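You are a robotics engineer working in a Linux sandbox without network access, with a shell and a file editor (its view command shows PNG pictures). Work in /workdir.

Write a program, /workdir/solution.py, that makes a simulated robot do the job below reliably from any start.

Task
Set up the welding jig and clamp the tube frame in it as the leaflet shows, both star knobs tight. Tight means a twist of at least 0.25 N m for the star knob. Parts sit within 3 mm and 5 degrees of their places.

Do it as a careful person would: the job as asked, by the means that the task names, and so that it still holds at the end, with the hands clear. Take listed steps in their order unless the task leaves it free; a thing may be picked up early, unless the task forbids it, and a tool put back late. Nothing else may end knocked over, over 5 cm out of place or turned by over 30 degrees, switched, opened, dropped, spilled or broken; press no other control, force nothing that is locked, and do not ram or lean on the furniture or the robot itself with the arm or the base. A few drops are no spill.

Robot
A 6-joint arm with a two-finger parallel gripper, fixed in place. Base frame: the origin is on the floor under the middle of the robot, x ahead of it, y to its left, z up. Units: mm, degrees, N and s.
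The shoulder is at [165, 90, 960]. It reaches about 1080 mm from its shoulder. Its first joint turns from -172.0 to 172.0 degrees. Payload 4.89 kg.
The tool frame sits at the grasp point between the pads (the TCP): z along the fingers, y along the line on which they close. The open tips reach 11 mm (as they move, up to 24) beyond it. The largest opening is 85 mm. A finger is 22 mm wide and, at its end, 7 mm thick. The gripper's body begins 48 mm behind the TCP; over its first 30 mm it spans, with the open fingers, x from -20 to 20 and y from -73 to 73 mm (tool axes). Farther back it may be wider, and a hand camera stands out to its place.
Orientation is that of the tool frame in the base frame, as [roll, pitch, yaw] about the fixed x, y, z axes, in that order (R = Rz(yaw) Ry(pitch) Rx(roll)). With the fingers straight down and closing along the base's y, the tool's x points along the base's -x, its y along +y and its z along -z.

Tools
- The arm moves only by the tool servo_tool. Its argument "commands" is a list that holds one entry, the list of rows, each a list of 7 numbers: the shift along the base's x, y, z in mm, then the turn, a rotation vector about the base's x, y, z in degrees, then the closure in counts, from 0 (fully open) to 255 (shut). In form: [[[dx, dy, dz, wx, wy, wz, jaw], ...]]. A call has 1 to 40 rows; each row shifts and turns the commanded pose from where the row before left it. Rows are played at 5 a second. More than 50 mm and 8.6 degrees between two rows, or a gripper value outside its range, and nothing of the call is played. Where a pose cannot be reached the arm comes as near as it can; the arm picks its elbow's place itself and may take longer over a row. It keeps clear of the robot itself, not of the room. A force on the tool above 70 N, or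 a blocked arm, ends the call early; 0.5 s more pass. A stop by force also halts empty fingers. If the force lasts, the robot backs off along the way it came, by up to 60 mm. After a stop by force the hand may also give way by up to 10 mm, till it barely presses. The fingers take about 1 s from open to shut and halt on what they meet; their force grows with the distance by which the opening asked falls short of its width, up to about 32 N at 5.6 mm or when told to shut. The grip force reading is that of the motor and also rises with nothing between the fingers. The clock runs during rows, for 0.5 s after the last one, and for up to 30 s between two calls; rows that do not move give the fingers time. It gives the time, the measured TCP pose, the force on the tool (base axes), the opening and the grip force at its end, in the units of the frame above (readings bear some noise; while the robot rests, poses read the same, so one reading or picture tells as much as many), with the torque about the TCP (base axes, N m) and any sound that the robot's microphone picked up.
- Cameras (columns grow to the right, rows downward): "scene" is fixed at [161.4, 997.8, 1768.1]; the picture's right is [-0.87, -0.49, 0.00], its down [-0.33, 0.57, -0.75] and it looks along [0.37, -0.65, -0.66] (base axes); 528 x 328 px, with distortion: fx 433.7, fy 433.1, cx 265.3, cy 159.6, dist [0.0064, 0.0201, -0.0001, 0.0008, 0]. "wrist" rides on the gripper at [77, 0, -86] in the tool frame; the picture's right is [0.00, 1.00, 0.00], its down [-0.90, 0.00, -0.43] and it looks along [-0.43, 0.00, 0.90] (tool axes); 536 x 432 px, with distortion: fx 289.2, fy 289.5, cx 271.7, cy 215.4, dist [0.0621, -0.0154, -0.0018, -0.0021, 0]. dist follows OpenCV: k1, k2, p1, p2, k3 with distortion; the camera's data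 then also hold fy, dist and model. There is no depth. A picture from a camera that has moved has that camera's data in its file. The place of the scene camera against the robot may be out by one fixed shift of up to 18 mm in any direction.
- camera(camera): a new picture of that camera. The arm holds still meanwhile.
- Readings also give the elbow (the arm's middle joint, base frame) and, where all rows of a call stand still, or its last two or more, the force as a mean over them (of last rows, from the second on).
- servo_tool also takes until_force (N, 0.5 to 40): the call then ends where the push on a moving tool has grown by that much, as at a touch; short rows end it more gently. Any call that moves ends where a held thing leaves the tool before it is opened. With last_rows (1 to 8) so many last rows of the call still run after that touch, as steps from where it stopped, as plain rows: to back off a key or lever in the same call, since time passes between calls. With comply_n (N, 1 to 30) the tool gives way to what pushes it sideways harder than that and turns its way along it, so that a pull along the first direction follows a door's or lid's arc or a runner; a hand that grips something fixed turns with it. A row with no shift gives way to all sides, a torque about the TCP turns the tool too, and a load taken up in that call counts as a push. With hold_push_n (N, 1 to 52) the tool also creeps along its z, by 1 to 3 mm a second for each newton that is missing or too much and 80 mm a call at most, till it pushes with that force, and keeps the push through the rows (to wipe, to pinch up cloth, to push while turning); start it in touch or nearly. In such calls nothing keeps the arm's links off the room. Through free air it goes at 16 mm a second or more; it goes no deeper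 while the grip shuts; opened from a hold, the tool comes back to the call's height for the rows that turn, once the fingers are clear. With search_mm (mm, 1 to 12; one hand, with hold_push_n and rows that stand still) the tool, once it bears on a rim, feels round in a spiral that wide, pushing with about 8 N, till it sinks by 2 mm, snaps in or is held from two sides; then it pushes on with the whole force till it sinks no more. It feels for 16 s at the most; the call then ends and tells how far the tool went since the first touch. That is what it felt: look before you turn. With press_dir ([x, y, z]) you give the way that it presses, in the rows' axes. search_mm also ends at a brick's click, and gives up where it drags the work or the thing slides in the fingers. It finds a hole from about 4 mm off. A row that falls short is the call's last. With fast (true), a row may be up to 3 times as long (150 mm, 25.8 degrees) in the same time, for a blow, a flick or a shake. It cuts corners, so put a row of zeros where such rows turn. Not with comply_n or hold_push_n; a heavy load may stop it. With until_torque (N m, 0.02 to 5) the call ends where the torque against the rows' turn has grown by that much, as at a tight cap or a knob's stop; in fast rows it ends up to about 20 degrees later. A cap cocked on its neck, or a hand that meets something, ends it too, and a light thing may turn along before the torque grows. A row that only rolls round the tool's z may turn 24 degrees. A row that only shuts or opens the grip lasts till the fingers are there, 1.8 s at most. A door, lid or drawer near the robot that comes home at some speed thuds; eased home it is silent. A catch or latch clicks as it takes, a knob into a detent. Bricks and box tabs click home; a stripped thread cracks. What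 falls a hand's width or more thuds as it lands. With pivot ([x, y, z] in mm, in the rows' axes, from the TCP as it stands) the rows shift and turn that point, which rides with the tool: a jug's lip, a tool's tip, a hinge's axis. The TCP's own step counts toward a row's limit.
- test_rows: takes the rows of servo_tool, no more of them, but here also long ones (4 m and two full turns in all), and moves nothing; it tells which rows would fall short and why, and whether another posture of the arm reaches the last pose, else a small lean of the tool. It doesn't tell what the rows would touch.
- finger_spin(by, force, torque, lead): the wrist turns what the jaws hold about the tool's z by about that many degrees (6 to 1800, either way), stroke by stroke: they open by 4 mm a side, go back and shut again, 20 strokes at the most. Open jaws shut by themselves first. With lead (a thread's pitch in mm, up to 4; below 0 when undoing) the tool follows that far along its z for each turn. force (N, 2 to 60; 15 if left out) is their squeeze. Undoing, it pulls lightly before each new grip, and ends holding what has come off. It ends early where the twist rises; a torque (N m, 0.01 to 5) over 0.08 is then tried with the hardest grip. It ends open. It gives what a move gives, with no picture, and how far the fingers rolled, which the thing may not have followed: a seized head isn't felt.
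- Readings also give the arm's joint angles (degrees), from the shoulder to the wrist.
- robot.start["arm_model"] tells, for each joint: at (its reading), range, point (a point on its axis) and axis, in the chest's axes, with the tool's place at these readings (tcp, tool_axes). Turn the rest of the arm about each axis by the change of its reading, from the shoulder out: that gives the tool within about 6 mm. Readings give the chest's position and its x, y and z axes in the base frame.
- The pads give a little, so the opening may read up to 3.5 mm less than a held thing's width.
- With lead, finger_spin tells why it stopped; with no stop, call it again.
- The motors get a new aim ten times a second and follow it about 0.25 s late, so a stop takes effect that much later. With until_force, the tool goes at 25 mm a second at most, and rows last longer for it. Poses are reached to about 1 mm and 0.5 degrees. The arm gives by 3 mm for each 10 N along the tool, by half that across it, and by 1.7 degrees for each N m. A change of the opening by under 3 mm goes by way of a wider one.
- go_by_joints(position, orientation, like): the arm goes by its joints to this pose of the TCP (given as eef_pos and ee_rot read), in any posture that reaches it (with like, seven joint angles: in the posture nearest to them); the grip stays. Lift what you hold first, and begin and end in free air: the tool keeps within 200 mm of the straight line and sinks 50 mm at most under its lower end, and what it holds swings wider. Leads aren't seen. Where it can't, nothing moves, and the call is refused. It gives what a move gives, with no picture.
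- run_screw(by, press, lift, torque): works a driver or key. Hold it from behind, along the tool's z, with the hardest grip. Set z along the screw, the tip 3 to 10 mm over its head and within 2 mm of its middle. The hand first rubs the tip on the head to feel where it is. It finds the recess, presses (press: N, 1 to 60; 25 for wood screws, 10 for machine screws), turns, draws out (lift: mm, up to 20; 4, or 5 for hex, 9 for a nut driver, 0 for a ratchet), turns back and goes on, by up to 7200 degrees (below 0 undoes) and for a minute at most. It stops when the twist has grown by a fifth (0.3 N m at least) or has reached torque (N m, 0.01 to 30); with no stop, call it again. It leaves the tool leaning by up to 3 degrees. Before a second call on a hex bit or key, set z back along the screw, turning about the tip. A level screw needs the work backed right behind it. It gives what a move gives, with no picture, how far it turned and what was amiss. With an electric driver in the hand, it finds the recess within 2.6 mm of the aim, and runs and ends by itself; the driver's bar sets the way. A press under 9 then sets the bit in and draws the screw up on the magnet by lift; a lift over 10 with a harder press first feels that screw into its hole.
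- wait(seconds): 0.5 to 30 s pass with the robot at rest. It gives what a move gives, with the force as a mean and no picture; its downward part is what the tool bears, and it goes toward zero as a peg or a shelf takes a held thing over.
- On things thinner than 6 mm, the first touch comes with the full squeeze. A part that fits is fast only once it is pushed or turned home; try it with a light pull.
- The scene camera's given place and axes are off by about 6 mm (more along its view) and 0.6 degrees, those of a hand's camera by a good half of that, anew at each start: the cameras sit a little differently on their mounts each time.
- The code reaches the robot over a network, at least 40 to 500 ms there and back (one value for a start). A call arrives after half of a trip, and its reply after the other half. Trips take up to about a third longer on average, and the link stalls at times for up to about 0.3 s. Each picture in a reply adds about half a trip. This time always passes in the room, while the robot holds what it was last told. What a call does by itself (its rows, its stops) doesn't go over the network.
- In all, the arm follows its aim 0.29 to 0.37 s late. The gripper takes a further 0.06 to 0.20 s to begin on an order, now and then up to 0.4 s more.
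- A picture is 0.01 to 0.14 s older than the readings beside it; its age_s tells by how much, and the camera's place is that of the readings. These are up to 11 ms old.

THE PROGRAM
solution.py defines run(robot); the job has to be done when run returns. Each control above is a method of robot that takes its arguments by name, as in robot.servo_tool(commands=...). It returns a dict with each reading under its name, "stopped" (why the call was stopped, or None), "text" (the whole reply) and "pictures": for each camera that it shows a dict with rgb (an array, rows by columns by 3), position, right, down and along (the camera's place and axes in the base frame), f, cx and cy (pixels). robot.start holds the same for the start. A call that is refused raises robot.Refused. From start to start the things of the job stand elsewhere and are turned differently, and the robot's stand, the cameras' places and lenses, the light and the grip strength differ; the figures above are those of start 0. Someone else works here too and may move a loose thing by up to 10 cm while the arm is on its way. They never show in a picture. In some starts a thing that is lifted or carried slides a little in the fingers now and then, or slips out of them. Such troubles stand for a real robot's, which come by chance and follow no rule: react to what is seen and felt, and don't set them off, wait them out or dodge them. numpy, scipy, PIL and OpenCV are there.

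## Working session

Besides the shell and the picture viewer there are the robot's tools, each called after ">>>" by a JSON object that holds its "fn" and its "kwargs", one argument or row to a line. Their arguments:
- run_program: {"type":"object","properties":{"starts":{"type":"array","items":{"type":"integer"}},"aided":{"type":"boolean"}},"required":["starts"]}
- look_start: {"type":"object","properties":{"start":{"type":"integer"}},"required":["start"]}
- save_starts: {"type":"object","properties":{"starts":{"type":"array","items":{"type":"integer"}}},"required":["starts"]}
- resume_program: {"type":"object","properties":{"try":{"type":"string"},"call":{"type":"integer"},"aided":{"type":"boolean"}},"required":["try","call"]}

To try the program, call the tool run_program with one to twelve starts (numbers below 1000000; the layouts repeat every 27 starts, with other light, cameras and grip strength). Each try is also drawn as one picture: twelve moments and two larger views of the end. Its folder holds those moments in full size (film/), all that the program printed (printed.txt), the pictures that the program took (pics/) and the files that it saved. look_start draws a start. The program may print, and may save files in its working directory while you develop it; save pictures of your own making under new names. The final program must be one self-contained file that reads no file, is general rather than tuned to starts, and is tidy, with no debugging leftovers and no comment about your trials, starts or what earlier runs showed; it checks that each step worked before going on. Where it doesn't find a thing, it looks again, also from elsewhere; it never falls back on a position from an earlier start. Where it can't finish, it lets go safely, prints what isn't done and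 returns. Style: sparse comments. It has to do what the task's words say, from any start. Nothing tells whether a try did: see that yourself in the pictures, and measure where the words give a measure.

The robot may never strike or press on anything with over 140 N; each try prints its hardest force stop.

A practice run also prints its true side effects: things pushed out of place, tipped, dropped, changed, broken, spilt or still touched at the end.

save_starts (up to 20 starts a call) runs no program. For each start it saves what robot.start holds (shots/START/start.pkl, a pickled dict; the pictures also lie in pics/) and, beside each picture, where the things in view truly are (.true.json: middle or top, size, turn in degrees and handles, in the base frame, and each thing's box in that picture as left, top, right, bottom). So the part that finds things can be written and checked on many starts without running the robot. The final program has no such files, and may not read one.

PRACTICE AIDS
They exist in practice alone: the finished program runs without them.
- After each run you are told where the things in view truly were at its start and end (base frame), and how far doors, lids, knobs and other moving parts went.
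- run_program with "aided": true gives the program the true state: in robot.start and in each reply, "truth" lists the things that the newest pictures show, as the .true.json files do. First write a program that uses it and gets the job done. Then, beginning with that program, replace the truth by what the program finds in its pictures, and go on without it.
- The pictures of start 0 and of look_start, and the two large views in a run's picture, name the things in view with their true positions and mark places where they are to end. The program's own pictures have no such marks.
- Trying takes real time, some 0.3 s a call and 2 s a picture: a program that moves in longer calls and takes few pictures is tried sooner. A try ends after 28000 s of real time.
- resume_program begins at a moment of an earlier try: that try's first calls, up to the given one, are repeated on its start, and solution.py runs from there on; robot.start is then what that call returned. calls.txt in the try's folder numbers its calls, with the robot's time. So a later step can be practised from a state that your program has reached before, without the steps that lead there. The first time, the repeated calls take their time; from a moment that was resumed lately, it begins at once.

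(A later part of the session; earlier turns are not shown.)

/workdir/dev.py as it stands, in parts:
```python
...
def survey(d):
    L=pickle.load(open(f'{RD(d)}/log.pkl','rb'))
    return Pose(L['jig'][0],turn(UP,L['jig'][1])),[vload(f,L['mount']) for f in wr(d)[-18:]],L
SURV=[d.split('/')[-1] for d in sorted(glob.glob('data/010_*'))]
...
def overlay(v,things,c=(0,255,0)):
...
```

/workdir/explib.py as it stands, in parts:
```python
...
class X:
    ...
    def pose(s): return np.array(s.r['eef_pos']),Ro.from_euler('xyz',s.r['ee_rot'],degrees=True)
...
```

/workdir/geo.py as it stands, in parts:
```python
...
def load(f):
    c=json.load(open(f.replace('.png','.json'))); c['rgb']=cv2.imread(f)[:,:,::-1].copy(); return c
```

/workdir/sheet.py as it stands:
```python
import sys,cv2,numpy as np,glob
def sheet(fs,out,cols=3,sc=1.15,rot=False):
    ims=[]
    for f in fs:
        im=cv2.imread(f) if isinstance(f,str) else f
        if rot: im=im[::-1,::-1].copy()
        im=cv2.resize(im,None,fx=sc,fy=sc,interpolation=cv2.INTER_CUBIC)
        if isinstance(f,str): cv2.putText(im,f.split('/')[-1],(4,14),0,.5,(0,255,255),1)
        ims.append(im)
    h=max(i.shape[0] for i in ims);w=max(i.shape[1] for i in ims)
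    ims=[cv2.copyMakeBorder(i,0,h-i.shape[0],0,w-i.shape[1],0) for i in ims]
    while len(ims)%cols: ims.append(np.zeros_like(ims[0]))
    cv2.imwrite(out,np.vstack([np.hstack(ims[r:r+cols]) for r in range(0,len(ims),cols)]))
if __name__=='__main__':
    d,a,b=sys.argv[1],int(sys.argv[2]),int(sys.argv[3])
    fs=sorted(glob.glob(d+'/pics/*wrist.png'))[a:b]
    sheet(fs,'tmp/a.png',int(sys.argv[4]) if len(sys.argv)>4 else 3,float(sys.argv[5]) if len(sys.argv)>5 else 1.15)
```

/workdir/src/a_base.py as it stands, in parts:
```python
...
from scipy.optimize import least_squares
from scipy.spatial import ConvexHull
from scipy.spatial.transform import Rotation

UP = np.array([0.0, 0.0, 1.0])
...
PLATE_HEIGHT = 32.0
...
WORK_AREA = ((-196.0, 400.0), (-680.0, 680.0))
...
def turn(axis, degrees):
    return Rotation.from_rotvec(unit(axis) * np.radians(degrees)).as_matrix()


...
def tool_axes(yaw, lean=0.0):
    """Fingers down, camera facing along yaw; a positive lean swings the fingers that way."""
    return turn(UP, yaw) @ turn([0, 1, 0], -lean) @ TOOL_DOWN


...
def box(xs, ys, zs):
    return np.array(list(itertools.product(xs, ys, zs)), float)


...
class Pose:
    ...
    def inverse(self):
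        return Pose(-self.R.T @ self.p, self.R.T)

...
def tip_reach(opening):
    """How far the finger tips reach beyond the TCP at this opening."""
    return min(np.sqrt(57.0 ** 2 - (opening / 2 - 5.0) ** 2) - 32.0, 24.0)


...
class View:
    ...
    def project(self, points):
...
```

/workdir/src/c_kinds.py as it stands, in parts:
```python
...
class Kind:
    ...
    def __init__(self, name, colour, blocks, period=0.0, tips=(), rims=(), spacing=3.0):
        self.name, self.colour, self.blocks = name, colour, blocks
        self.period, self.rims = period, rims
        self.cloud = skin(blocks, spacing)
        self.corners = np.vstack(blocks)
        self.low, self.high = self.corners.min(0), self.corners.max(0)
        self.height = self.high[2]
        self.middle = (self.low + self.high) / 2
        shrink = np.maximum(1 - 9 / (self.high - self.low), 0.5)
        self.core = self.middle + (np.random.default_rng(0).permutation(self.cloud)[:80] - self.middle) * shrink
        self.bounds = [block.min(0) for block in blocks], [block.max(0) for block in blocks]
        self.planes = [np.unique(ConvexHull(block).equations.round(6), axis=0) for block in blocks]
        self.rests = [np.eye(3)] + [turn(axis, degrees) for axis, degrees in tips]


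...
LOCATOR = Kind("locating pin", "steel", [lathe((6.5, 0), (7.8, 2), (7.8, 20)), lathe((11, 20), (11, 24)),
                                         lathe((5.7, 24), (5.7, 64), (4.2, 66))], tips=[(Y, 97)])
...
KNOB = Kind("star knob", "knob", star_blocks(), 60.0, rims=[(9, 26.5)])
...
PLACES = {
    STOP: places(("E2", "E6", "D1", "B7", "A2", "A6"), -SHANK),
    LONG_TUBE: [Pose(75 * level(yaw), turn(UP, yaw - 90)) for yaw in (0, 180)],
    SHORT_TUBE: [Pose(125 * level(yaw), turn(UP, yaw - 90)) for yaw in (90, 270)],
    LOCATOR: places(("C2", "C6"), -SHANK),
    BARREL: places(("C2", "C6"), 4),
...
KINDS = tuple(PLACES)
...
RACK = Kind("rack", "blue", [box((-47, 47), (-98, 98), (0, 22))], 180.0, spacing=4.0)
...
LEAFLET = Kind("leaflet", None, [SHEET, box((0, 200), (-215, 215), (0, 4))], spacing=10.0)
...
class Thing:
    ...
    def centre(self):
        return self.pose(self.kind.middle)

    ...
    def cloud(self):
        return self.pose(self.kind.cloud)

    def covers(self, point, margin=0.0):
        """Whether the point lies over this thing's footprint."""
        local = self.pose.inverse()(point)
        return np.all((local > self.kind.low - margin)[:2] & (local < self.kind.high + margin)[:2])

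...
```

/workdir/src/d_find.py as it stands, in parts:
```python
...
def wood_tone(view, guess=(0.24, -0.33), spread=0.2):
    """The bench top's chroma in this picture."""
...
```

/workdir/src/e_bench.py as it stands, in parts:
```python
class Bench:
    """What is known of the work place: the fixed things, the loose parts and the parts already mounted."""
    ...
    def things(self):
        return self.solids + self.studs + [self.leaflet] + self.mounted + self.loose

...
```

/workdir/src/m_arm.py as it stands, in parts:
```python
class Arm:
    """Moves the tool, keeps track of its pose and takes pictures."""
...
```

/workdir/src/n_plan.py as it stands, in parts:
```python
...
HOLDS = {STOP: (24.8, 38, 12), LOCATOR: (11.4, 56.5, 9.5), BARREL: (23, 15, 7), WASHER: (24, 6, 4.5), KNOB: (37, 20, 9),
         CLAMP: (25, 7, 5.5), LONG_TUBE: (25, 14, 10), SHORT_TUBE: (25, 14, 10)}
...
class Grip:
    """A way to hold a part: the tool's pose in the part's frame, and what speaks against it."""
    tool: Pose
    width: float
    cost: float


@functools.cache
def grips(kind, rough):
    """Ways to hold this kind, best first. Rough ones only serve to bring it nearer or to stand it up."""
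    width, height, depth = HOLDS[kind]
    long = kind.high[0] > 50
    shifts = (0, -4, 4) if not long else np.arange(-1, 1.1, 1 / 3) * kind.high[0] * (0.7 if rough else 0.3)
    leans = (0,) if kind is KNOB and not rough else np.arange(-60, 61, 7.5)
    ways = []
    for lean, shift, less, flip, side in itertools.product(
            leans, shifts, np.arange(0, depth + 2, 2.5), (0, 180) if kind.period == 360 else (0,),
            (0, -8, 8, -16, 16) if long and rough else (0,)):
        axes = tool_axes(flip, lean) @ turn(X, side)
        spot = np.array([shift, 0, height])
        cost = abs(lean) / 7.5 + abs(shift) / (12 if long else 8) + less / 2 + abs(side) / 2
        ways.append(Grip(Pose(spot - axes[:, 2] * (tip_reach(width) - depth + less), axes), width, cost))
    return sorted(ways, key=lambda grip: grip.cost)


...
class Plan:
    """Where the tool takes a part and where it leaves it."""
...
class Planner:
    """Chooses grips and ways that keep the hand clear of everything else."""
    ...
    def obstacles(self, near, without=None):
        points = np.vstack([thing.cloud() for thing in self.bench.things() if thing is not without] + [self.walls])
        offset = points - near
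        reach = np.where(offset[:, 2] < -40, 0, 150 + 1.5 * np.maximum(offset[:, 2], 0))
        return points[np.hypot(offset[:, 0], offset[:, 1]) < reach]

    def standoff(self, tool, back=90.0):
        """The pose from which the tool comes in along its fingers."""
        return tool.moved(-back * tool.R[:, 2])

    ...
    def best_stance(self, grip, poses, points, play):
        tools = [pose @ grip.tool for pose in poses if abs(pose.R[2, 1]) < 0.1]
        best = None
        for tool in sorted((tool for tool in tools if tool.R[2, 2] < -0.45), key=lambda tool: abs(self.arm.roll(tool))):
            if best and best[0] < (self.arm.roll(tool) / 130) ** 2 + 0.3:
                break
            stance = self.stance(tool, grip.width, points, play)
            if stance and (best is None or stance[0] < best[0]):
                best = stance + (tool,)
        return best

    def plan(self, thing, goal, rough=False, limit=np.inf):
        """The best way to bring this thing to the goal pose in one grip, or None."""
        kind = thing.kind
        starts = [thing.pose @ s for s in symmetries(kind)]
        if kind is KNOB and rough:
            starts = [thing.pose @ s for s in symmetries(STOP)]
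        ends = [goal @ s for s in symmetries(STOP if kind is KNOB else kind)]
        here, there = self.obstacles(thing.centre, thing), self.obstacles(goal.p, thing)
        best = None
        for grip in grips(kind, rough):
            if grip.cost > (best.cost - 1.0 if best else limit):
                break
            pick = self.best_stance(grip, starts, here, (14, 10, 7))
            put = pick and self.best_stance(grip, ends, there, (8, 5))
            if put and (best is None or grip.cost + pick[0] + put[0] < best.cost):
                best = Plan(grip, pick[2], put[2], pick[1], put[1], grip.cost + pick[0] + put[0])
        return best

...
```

View /workdir/tmp/a.png

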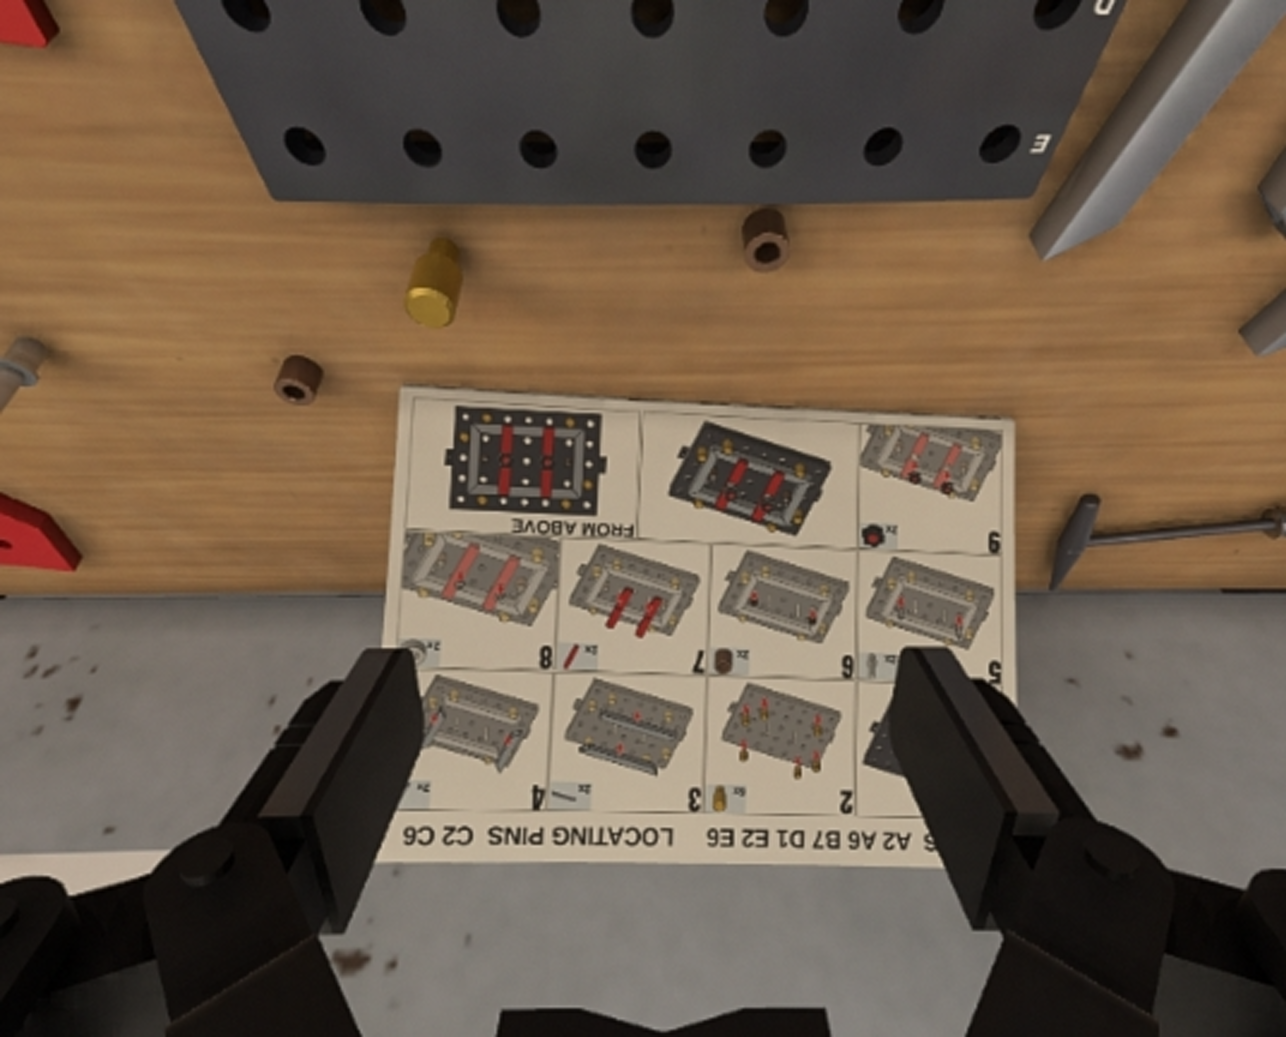

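```bash
cd /workdir && cp -r src tmp/src_v1 && python - <<'E'
import re
s=open('src/n_plan.py').read()
s=s.replace('''    tool: Pose
    width: float
    cost: float
''','''    tool: Pose
    width: float
    lean: float
    cost: float
''')
s=s.replace('''    """Ways to hold this kind, best first. Rough ones only serve to bring it nearer or to stand it up."""
    width, height, depth = HOLDS[kind]
    long = kind.high[0] > 50
    shifts = (0, -4, 4) if not long else np.arange(-1, 1.1, 1 / 3) * kind.high[0] * (0.7 if rough else 0.3)
    leans = (0,) if kind is KNOB and not rough else np.arange(-60, 61, 7.5)
    ways = []
    for lean, shift, less, flip, side in itertools.product(
            leans, shifts, np.arange(0, depth + 2, 2.5), (0, 180) if kind.period == 360 else (0,),
            (0, -8, 8, -16, 16) if long and rough else (0,)):
        axes = tool_axes(flip, lean) @ turn(X, side)
        spot = np.array([shift, 0, height])
        cost = abs(lean) / 7.5 + abs(shift) / (12 if long else 8) + less / 2 + abs(side) / 2
        ways.append(Grip(Pose(spot - axes[:, 2] * (tip_reach(width) - depth + less), axes), width, cost))
    return sorted(ways, key=lambda grip: grip.cost)
''','''    """Ways to hold this kind. Rough ones only serve to bring it nearer or to stand it up."""
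    width, height, depth = HOLDS[kind]
    shifts = np.arange(-1, 1.1, 1 / 3) * kind.high[0] * (0.7 if rough else 0.2) if kind.long else (0, -4, 4)
    widest = (60 if kind.long else 180) if rough else 0 if kind is KNOB else 30
    ways = []
    for lean, shift, less, flip, side in itertools.product(
            np.arange(-widest, widest + 1, 7.5), shifts, np.arange(0, depth + 2, 2.5),
            (0, 180) if kind.period == 360 else (0,), (0, -8, 8, -16, 16) if kind.long and rough else (0,)):
        axes = tool_axes(flip, lean) @ turn(X, side)
        spot = np.array([shift, 0, 44 if kind is LOCATOR and rough else height])
        cost = abs(shift) / (12 if kind.long else 8) + less / 2 + abs(side) / 2
        ways.append(Grip(Pose(spot - axes[:, 2] * (tip_reach(width) - depth + less), axes), width, lean, cost))
    return ways
''')
s=s.replace('''        best = None
        for grip in grips(kind, rough):
            if grip.cost > (best.cost - 1.0 if best else limit):
                break
            pick = self.best_stance(grip, starts, here, (14, 10, 7))
            put = pick and self.best_stance(grip, ends, there, (8, 5))
            if put and (best is None or grip.cost + pick[0] + put[0] < best.cost):
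                best = Plan(grip, pick[2], put[2], pick[1], put[1], grip.cost + pick[0] + put[0])
        return best
''','''        slants = [{round(np.degrees(np.arccos(np.clip(pose.R[2, 2], -1, 1)))) for pose in poses} for poses in (starts, ends)]
        tilts = lambda grip: [min(abs(abs(grip.lean) - slant) for slant in each) for each in slants]
        options = [(grip.cost + sum(tilts(grip)) / 15, grip) for grip in grips(kind, rough) if max(tilts(grip)) < 63]
        best = None
        for cost, grip in sorted(options, key=lambda option: option[0]):
            if cost > (best.cost - 1.0 if best else limit):
                break
            pick = self.best_stance(grip, starts, here, (14, 10, 7))
            put = pick and self.best_stance(grip, ends, there, (8, 5))
            if put and (best is None or cost + pick[0] + put[0] < best.cost):
                best = Plan(grip, pick[2], put[2], pick[1], put[1], cost + pick[0] + put[0])
        return best

    def free_places(self, thing, rest, count):
        """Poses of the thing on the bench top in this rest, within easy reach and away from all else."""
        bench, kind = self.bench, thing.kind
        others = cKDTree(np.vstack([other.cloud()[:, :2] for other in bench.things() if other is not thing]))
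        spots = bench.jig(box(np.arange(-130, 151, 20), np.arange(-560, 561, 20), (-PLATE_HEIGHT,)))
        spots = spots[[not any(solid.covers(spot) for solid in bench.solids) for spot in spots]]
        away = np.linalg.norm((spots - self.arm.base)[:, :2], axis=1)
        detour = np.linalg.norm(spots - thing.centre, axis=1)
        options = []
        for yaw in np.arange(0, 360, 30) if kind.long or abs(rest[2, 2]) < 0.9 else (0,):
            axes = turn(UP, yaw) @ rest
            points = spots[:, None] + (kind.core[:30] - kind.middle) @ axes.T
            room = others.query(points[..., :2], distance_upper_bound=200)[0].min(1)
            room[bench.jig.inverse()(points)[..., 0].min(1) < WORK_AREA[0][0] + 35] = 0
            score = np.minimum(room, 70) - np.abs(away - 630) / 6 - detour / 40
            for _ in range(count):
                i = np.argmax(score)
                origin = spots[i] - axes @ kind.middle * [1, 1, 0] - UP * (kind.corners @ axes[2]).min()
                options += [(score[i], Pose(origin, axes))] * int(room[i] > 25)
                score[np.linalg.norm(spots - spots[i], axis=1) < 90] = -np.inf
        return [pose for _, pose in sorted(options, key=lambda option: -option[0])]

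    def stopover(self, thing, goal):
        """Where to put a thing that can't go to its goal in one grip, so that it can from there, or can be stood up."""
        kind = thing.kind
        options = []
        for place in self.free_places(thing, kind.rests[0], 4)[:12]:
            if self.plan(Thing(kind, place), goal, limit=6, ignore=thing):
                plan = self.plan(thing, place, True, min([cost for cost, _ in options], default=16) - 1)
                options += [(plan.cost, place)] if plan else []
        for rest in kind.rests[1:2] if not options and not kind.long else ():
            for place in self.free_places(thing, rest, 2):
                upright = Pose(np.r_[Thing(kind, place).centre[:2], self.bench.table])
                second = self.plan(Thing(kind, place), upright, True, 12, ignore=thing)
                first = second and self.plan(thing, place, True, 14)
                options += [(first.cost + second.cost, place)] if first else []
        return min(options, key=lambda option: option[0], default=(0, None))[1]
''')
s=s.replace("def plan(self, thing, goal, rough=False, limit=np.inf):","def plan(self, thing, goal, rough=False, limit=np.inf, ignore=None):")
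s=s.replace("here, there = self.obstacles(thing.centre, thing), self.obstacles(goal.p, thing)","here, there = self.obstacles(thing.centre, ignore or thing), self.obstacles(goal.p, ignore or thing)")
s=s.replace("def standoff(self, tool, back=90.0):","def standoff(self, tool, back=75.0):")
open('src/n_plan.py','w').write(s)
s=open('src/a_base.py').read()
s=s.replace("from scipy.spatial import ConvexHull\n","from scipy.spatial import ConvexHull, cKDTree\n")
open('src/a_base.py','w').write(s)
s=open('src/c_kinds.py').read()
s=s.replace("        self.height = self.high[2]\n","        self.height, self.long = self.high[2], self.high[0] > 50\n")
open('src/c_kinds.py','w').write(s)
E
cat > t9.py <<'E'
from dev import *
import sys
class FR:
    def __init__(s): s.start=pickle.load(open('shots/0/start.pkl','rb'))
for d in (sys.argv[1:] or SURV):
    jig,V,L=survey(d); B=Bench(jig,wood_tone(V[-9]))
    B.leaflet=Thing(LEAFLET,Pose(*pickle.load(open(f'tmp/leaf_{d}.pkl','rb'))))
    B.rack=Thing(RACK,jig@Pose(np.array([-104,-320,-32.]))); B.solids.append(B.rack); f=f'tmp/loose_{d}.pkl'
    B.loose=[Thing(KINDS[k],Pose(p,R)) for k,p,R in pickle.load(open(f,'rb'))]
    arm=Arm(FR()); P=Planner(arm,B); out=[]; t0=time.time()
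    for kind,pl in PLACES.items():
        for place in pl:
            goal=jig@place
            t=sorted([t for t in B.loose if t.kind is kind],key=lambda t:np.linalg.norm(t.centre-arm.base))[0]
            for k in range(4):
                p=P.plan(t,goal,limit=6)
                if p: out.append(f'{kind.name[:5]}:{p.cost:.1f}'+(f'(l{p.grip.lean:.0f} o{p.open_to_pick-p.grip.width:.0f},{p.open_to_leave-p.grip.width:.0f})' if p.cost>3 else '')); break
                t1=time.time(); s=P.stopover(t,goal)
                if not s: out.append(f'{kind.name[:5]}:NONE{t.centre.round()} {t.pose.R[:,2].round(2)}'); break
                p=P.plan(t,s,True); out.append(f'[{kind.name[:5]} {t.centre.round()} ax{t.pose.R[:,2].round(1)} -> {s.p.round()} ax{s.R[:,2].round(1)} c{p.cost:.1f} {p.pick.R[:,2].round(1)} {p.put.R[:,2].round(1)} {time.time()-t1:.0f}s]')
                t.pose=s
            B.loose.remove(t); B.mounted.append(Thing(kind,goal))
    print(d,' '.join(out),round(time.time()-t0))
E
timeout 550 python -u t9.py
```

```text
010_start12 stop :0.4 stop :0.4 stop :0.4 stop :0.4 stop :0.8 stop :1.7 long :1.4 long :8.7(l-22 o14,8) short:1.0 short:1.4 locat:1.4 locat:1.3 hinge:4.0(l0 o10,8) hinge:5.0(l15 o14,8) [bridg [ 810. -165.  746.] ax[0. 0. 1.] -> [710. 350. 740.] ax[0. 0. 1.] c3.3 [ 0.  0. -1.] [ 0.  0. -1.] 2s] bridg:0.2 [bridg [1035. -299.  746.] ax[0. 0. 1.] -> [710. 350. 740.] ax[0. 0. 1.] c12.0 [ 0.2 -0.4 -0.9] [ 0.4  0.2 -0.9] 3s] bridg:0.2 washe:2.3 washe:2.2 star :0.0 [star  [999. 433. 753.] ax[0. 0. 1.] -> [770. 330. 740.] ax[0. 0. 1.] c5.5 [ 0.6  0.2 -0.8] [ 0.6  0.2 -0.8] 2s] star :0.0 11
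010_start13 stop :1.1 stop :1.4 stop :1.3 stop :0.4 stop :0.4 stop :0.4 long :1.3 long :1.6 short:2.5 short:1.0 locat:1.3 locat:2.8 hinge:1.4 hinge:1.2 bridg:0.5 bridg:0.4 washe:2.2 washe:2.2 star :0.0 [star  [984. 361. 753.] ax[0. 0. 1.] -> [630. 271. 740.] ax[0. 0. 1.] c3.6 [ 0.3  0.2 -0.9] [ 0.4  0.1 -0.9] 1s] star :0.0 2
010_start17 stop :0.4 stop :0.4 stop :0.4 stop :3.1(l15 o14,8) stop :4.6(l15 o14,8) stop :6.4(l30 o14,8) long :3.6(l0 o14,8) [long  [954. 359. 753.] ax[0. 0. 1.] -> [699. 509. 740.] ax[0. 0. 1.] c8.4 [ 0.4 -0.4 -0.8] [ 0.5  0.3 -0.8] 3s] long :1.2 short:1.6 short:1.0 locat:1.4 [locat [ 753. -285.  750.] ax[-0.3 -0.9 -0.1] -> [627. 209. 754.] ax[ 1.   0.  -0.1] c12.3 [-0. -0. -1.] [ 0.  0. -1.] 16s] [locat [659. 209. 750.] ax[ 1.   0.  -0.1] -> [659. 209. 740.] ax[0. 0. 1.] c9.5 [-0.7  0.  -0.7] [ 0.8  0.  -0.6] 1s] locat:1.2 hinge:1.4 hinge:1.2 bridg:0.5 bridg:1.2 washe:2.4 washe:2.5 star :0.0 star :0.0 22
010_start21 stop :0.4 stop :0.5 stop :0.6 stop :0.4 stop :0.4 stop :0.4 long :1.6 long :1.6 short:2.1 short:1.1 locat:1.3 locat:1.4 hinge:1.3 hinge:1.4 bridg:2.0 bridg:0.5 washe:2.2 washe:2.2 star :0.0 [star  [1119.    4.  753.] ax[0. 0. 1.] -> [764. 100. 740.] ax[0. 0. 1.] c7.5 [ 0.7  0.  -0.7] [ 0.7  0.  -0.7] 3s] star :0.0 4
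010_start22 stop :1.6 stop :NONE[665.  -2. 753.] [ 0.66 -0.75  0.  ] stop :0.4 stop :0.4 stop :0.4 stop :0.4 long :2.0 long :1.8 short:1.1 short:1.8 locat:1.4 locat:1.2 hinge:1.9 hinge:1.2 bridg:0.3 bridg:0.4 washe:2.2 washe:2.2 star :0.0 star :0.0 13
010_start4 stop :0.4 stop :0.6 stop :1.3 stop :0.4 stop :0.4 stop :0.4 long :1.7 long :1.6 short:1.8 short:5.0(l-8 o14,8) locat:1.3 locat:1.4 hinge:1.3 hinge:1.4 bridg:9.6(l0 o7,8) bridg:0.6 washe:2.2 washe:2.2 star :0.0 [star  [815. 568. 753.] ax[0. 0. 1.] -> [ 680. -200.  740.] ax[0. 0. 1.] c2.6 [ 0.1  0.1 -1. ] [ 0.1 -0.1 -1. ] 1s] star :0.1 3
010_start5 stop :0.4 stop :0.6 stop :0.4 stop :0.4 stop :1.3 stop :0.4 long :1.3 long :1.6 short:2.4 short:2.4 [locat [ 739. -520.  750.] ax[ 0.6 -0.8 -0.1] -> [627. 211. 754.] ax[ 1.   0.  -0.1] c0.6 [ 0. -0. -1.] [ 0.  0. -1.] 2s] [locat [660. 211. 750.] ax[ 1.   0.  -0.1] -> [660. 211. 740.] ax[0. 0. 1.] c9.5 [-0.7  0.  -0.7] [ 0.8  0.  -0.6] 1s] locat:1.4 locat:4.0(l22 o14,8) hinge:1.4 hinge:2.0 bridg:0.5 bridg:0.5 washe:3.5(l0 o14,8) washe:6.0(l15 o14,8) star :0.0 [star  [954. 327. 753.] ax[0. 0. 1.] -> [640. 251. 740.] ax[0. 0. 1.] c2.0 [ 0.2  0.1 -1. ] [ 0.2  0.1 -1. ] 0s] star :0.0 6
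010_start7 stop :0.6 [stop  [455. 122. 753.] ax[-1. -0.  0.] -> [ 43. 761. 753.] ax[-0. -1.  0.] c0.5 [-0.  0. -1.] [-0.  0. -1.] 1s] [stop  [ 43. 735. 753.] ax[-0. -1.  0.] -> [ 57. 721. 740.] ax[0. 0. 1.] c7.8 [ 0.   0.5 -0.9] [-0.8 -0.2 -0.5] 0s] stop :0.4 stop :1.0 stop :0.4 stop :0.4 stop :0.4 long :1.8 long :1.6 short:1.4 short:1.0 locat:1.5 locat:1.2 hinge:1.5 hinge:1.3 bridg:0.3 bridg:0.4 washe:2.2 washe:2.2 star :0.0 star :0.0 3
```

```bash
cd /workdir && cat > t10.py <<'E'
from dev import *
ims=[]
for d in ['010_start22','010_start17','010_start7','010_start5']:
    jig,V,L=survey(d)
    loose=[Thing(KINDS[k],Pose(p,R)) for k,p,R in pickle.load(open(f'tmp/loose_{d}.pkl','rb'))]
    t=[t for t in loose if not t.upright][0]; print(d,jig.inverse()(t.centre).round(),(jig.R.T@t.pose.R[:,2]).round(2))
    v=min(V[-10:],key=lambda v:np.linalg.norm(v.project(t.centre)-[268,170]))
    ims.append(overlay(v,[t]))
sheet(ims,'tmp/a.png',2,0.7)
E
python t10.py
```

```text
010_start22 [ -82. -471.  -20.] [-0.06 -1.    0.  ]
010_start17 [   3. -234.  -22.] [-0.34 -0.93 -0.12]
010_start7 [-192. -185.  -20.] [-0.72  0.69  0.  ]
010_start5 [ -10. -471.  -22.] [ 0.64 -0.76 -0.12]
```

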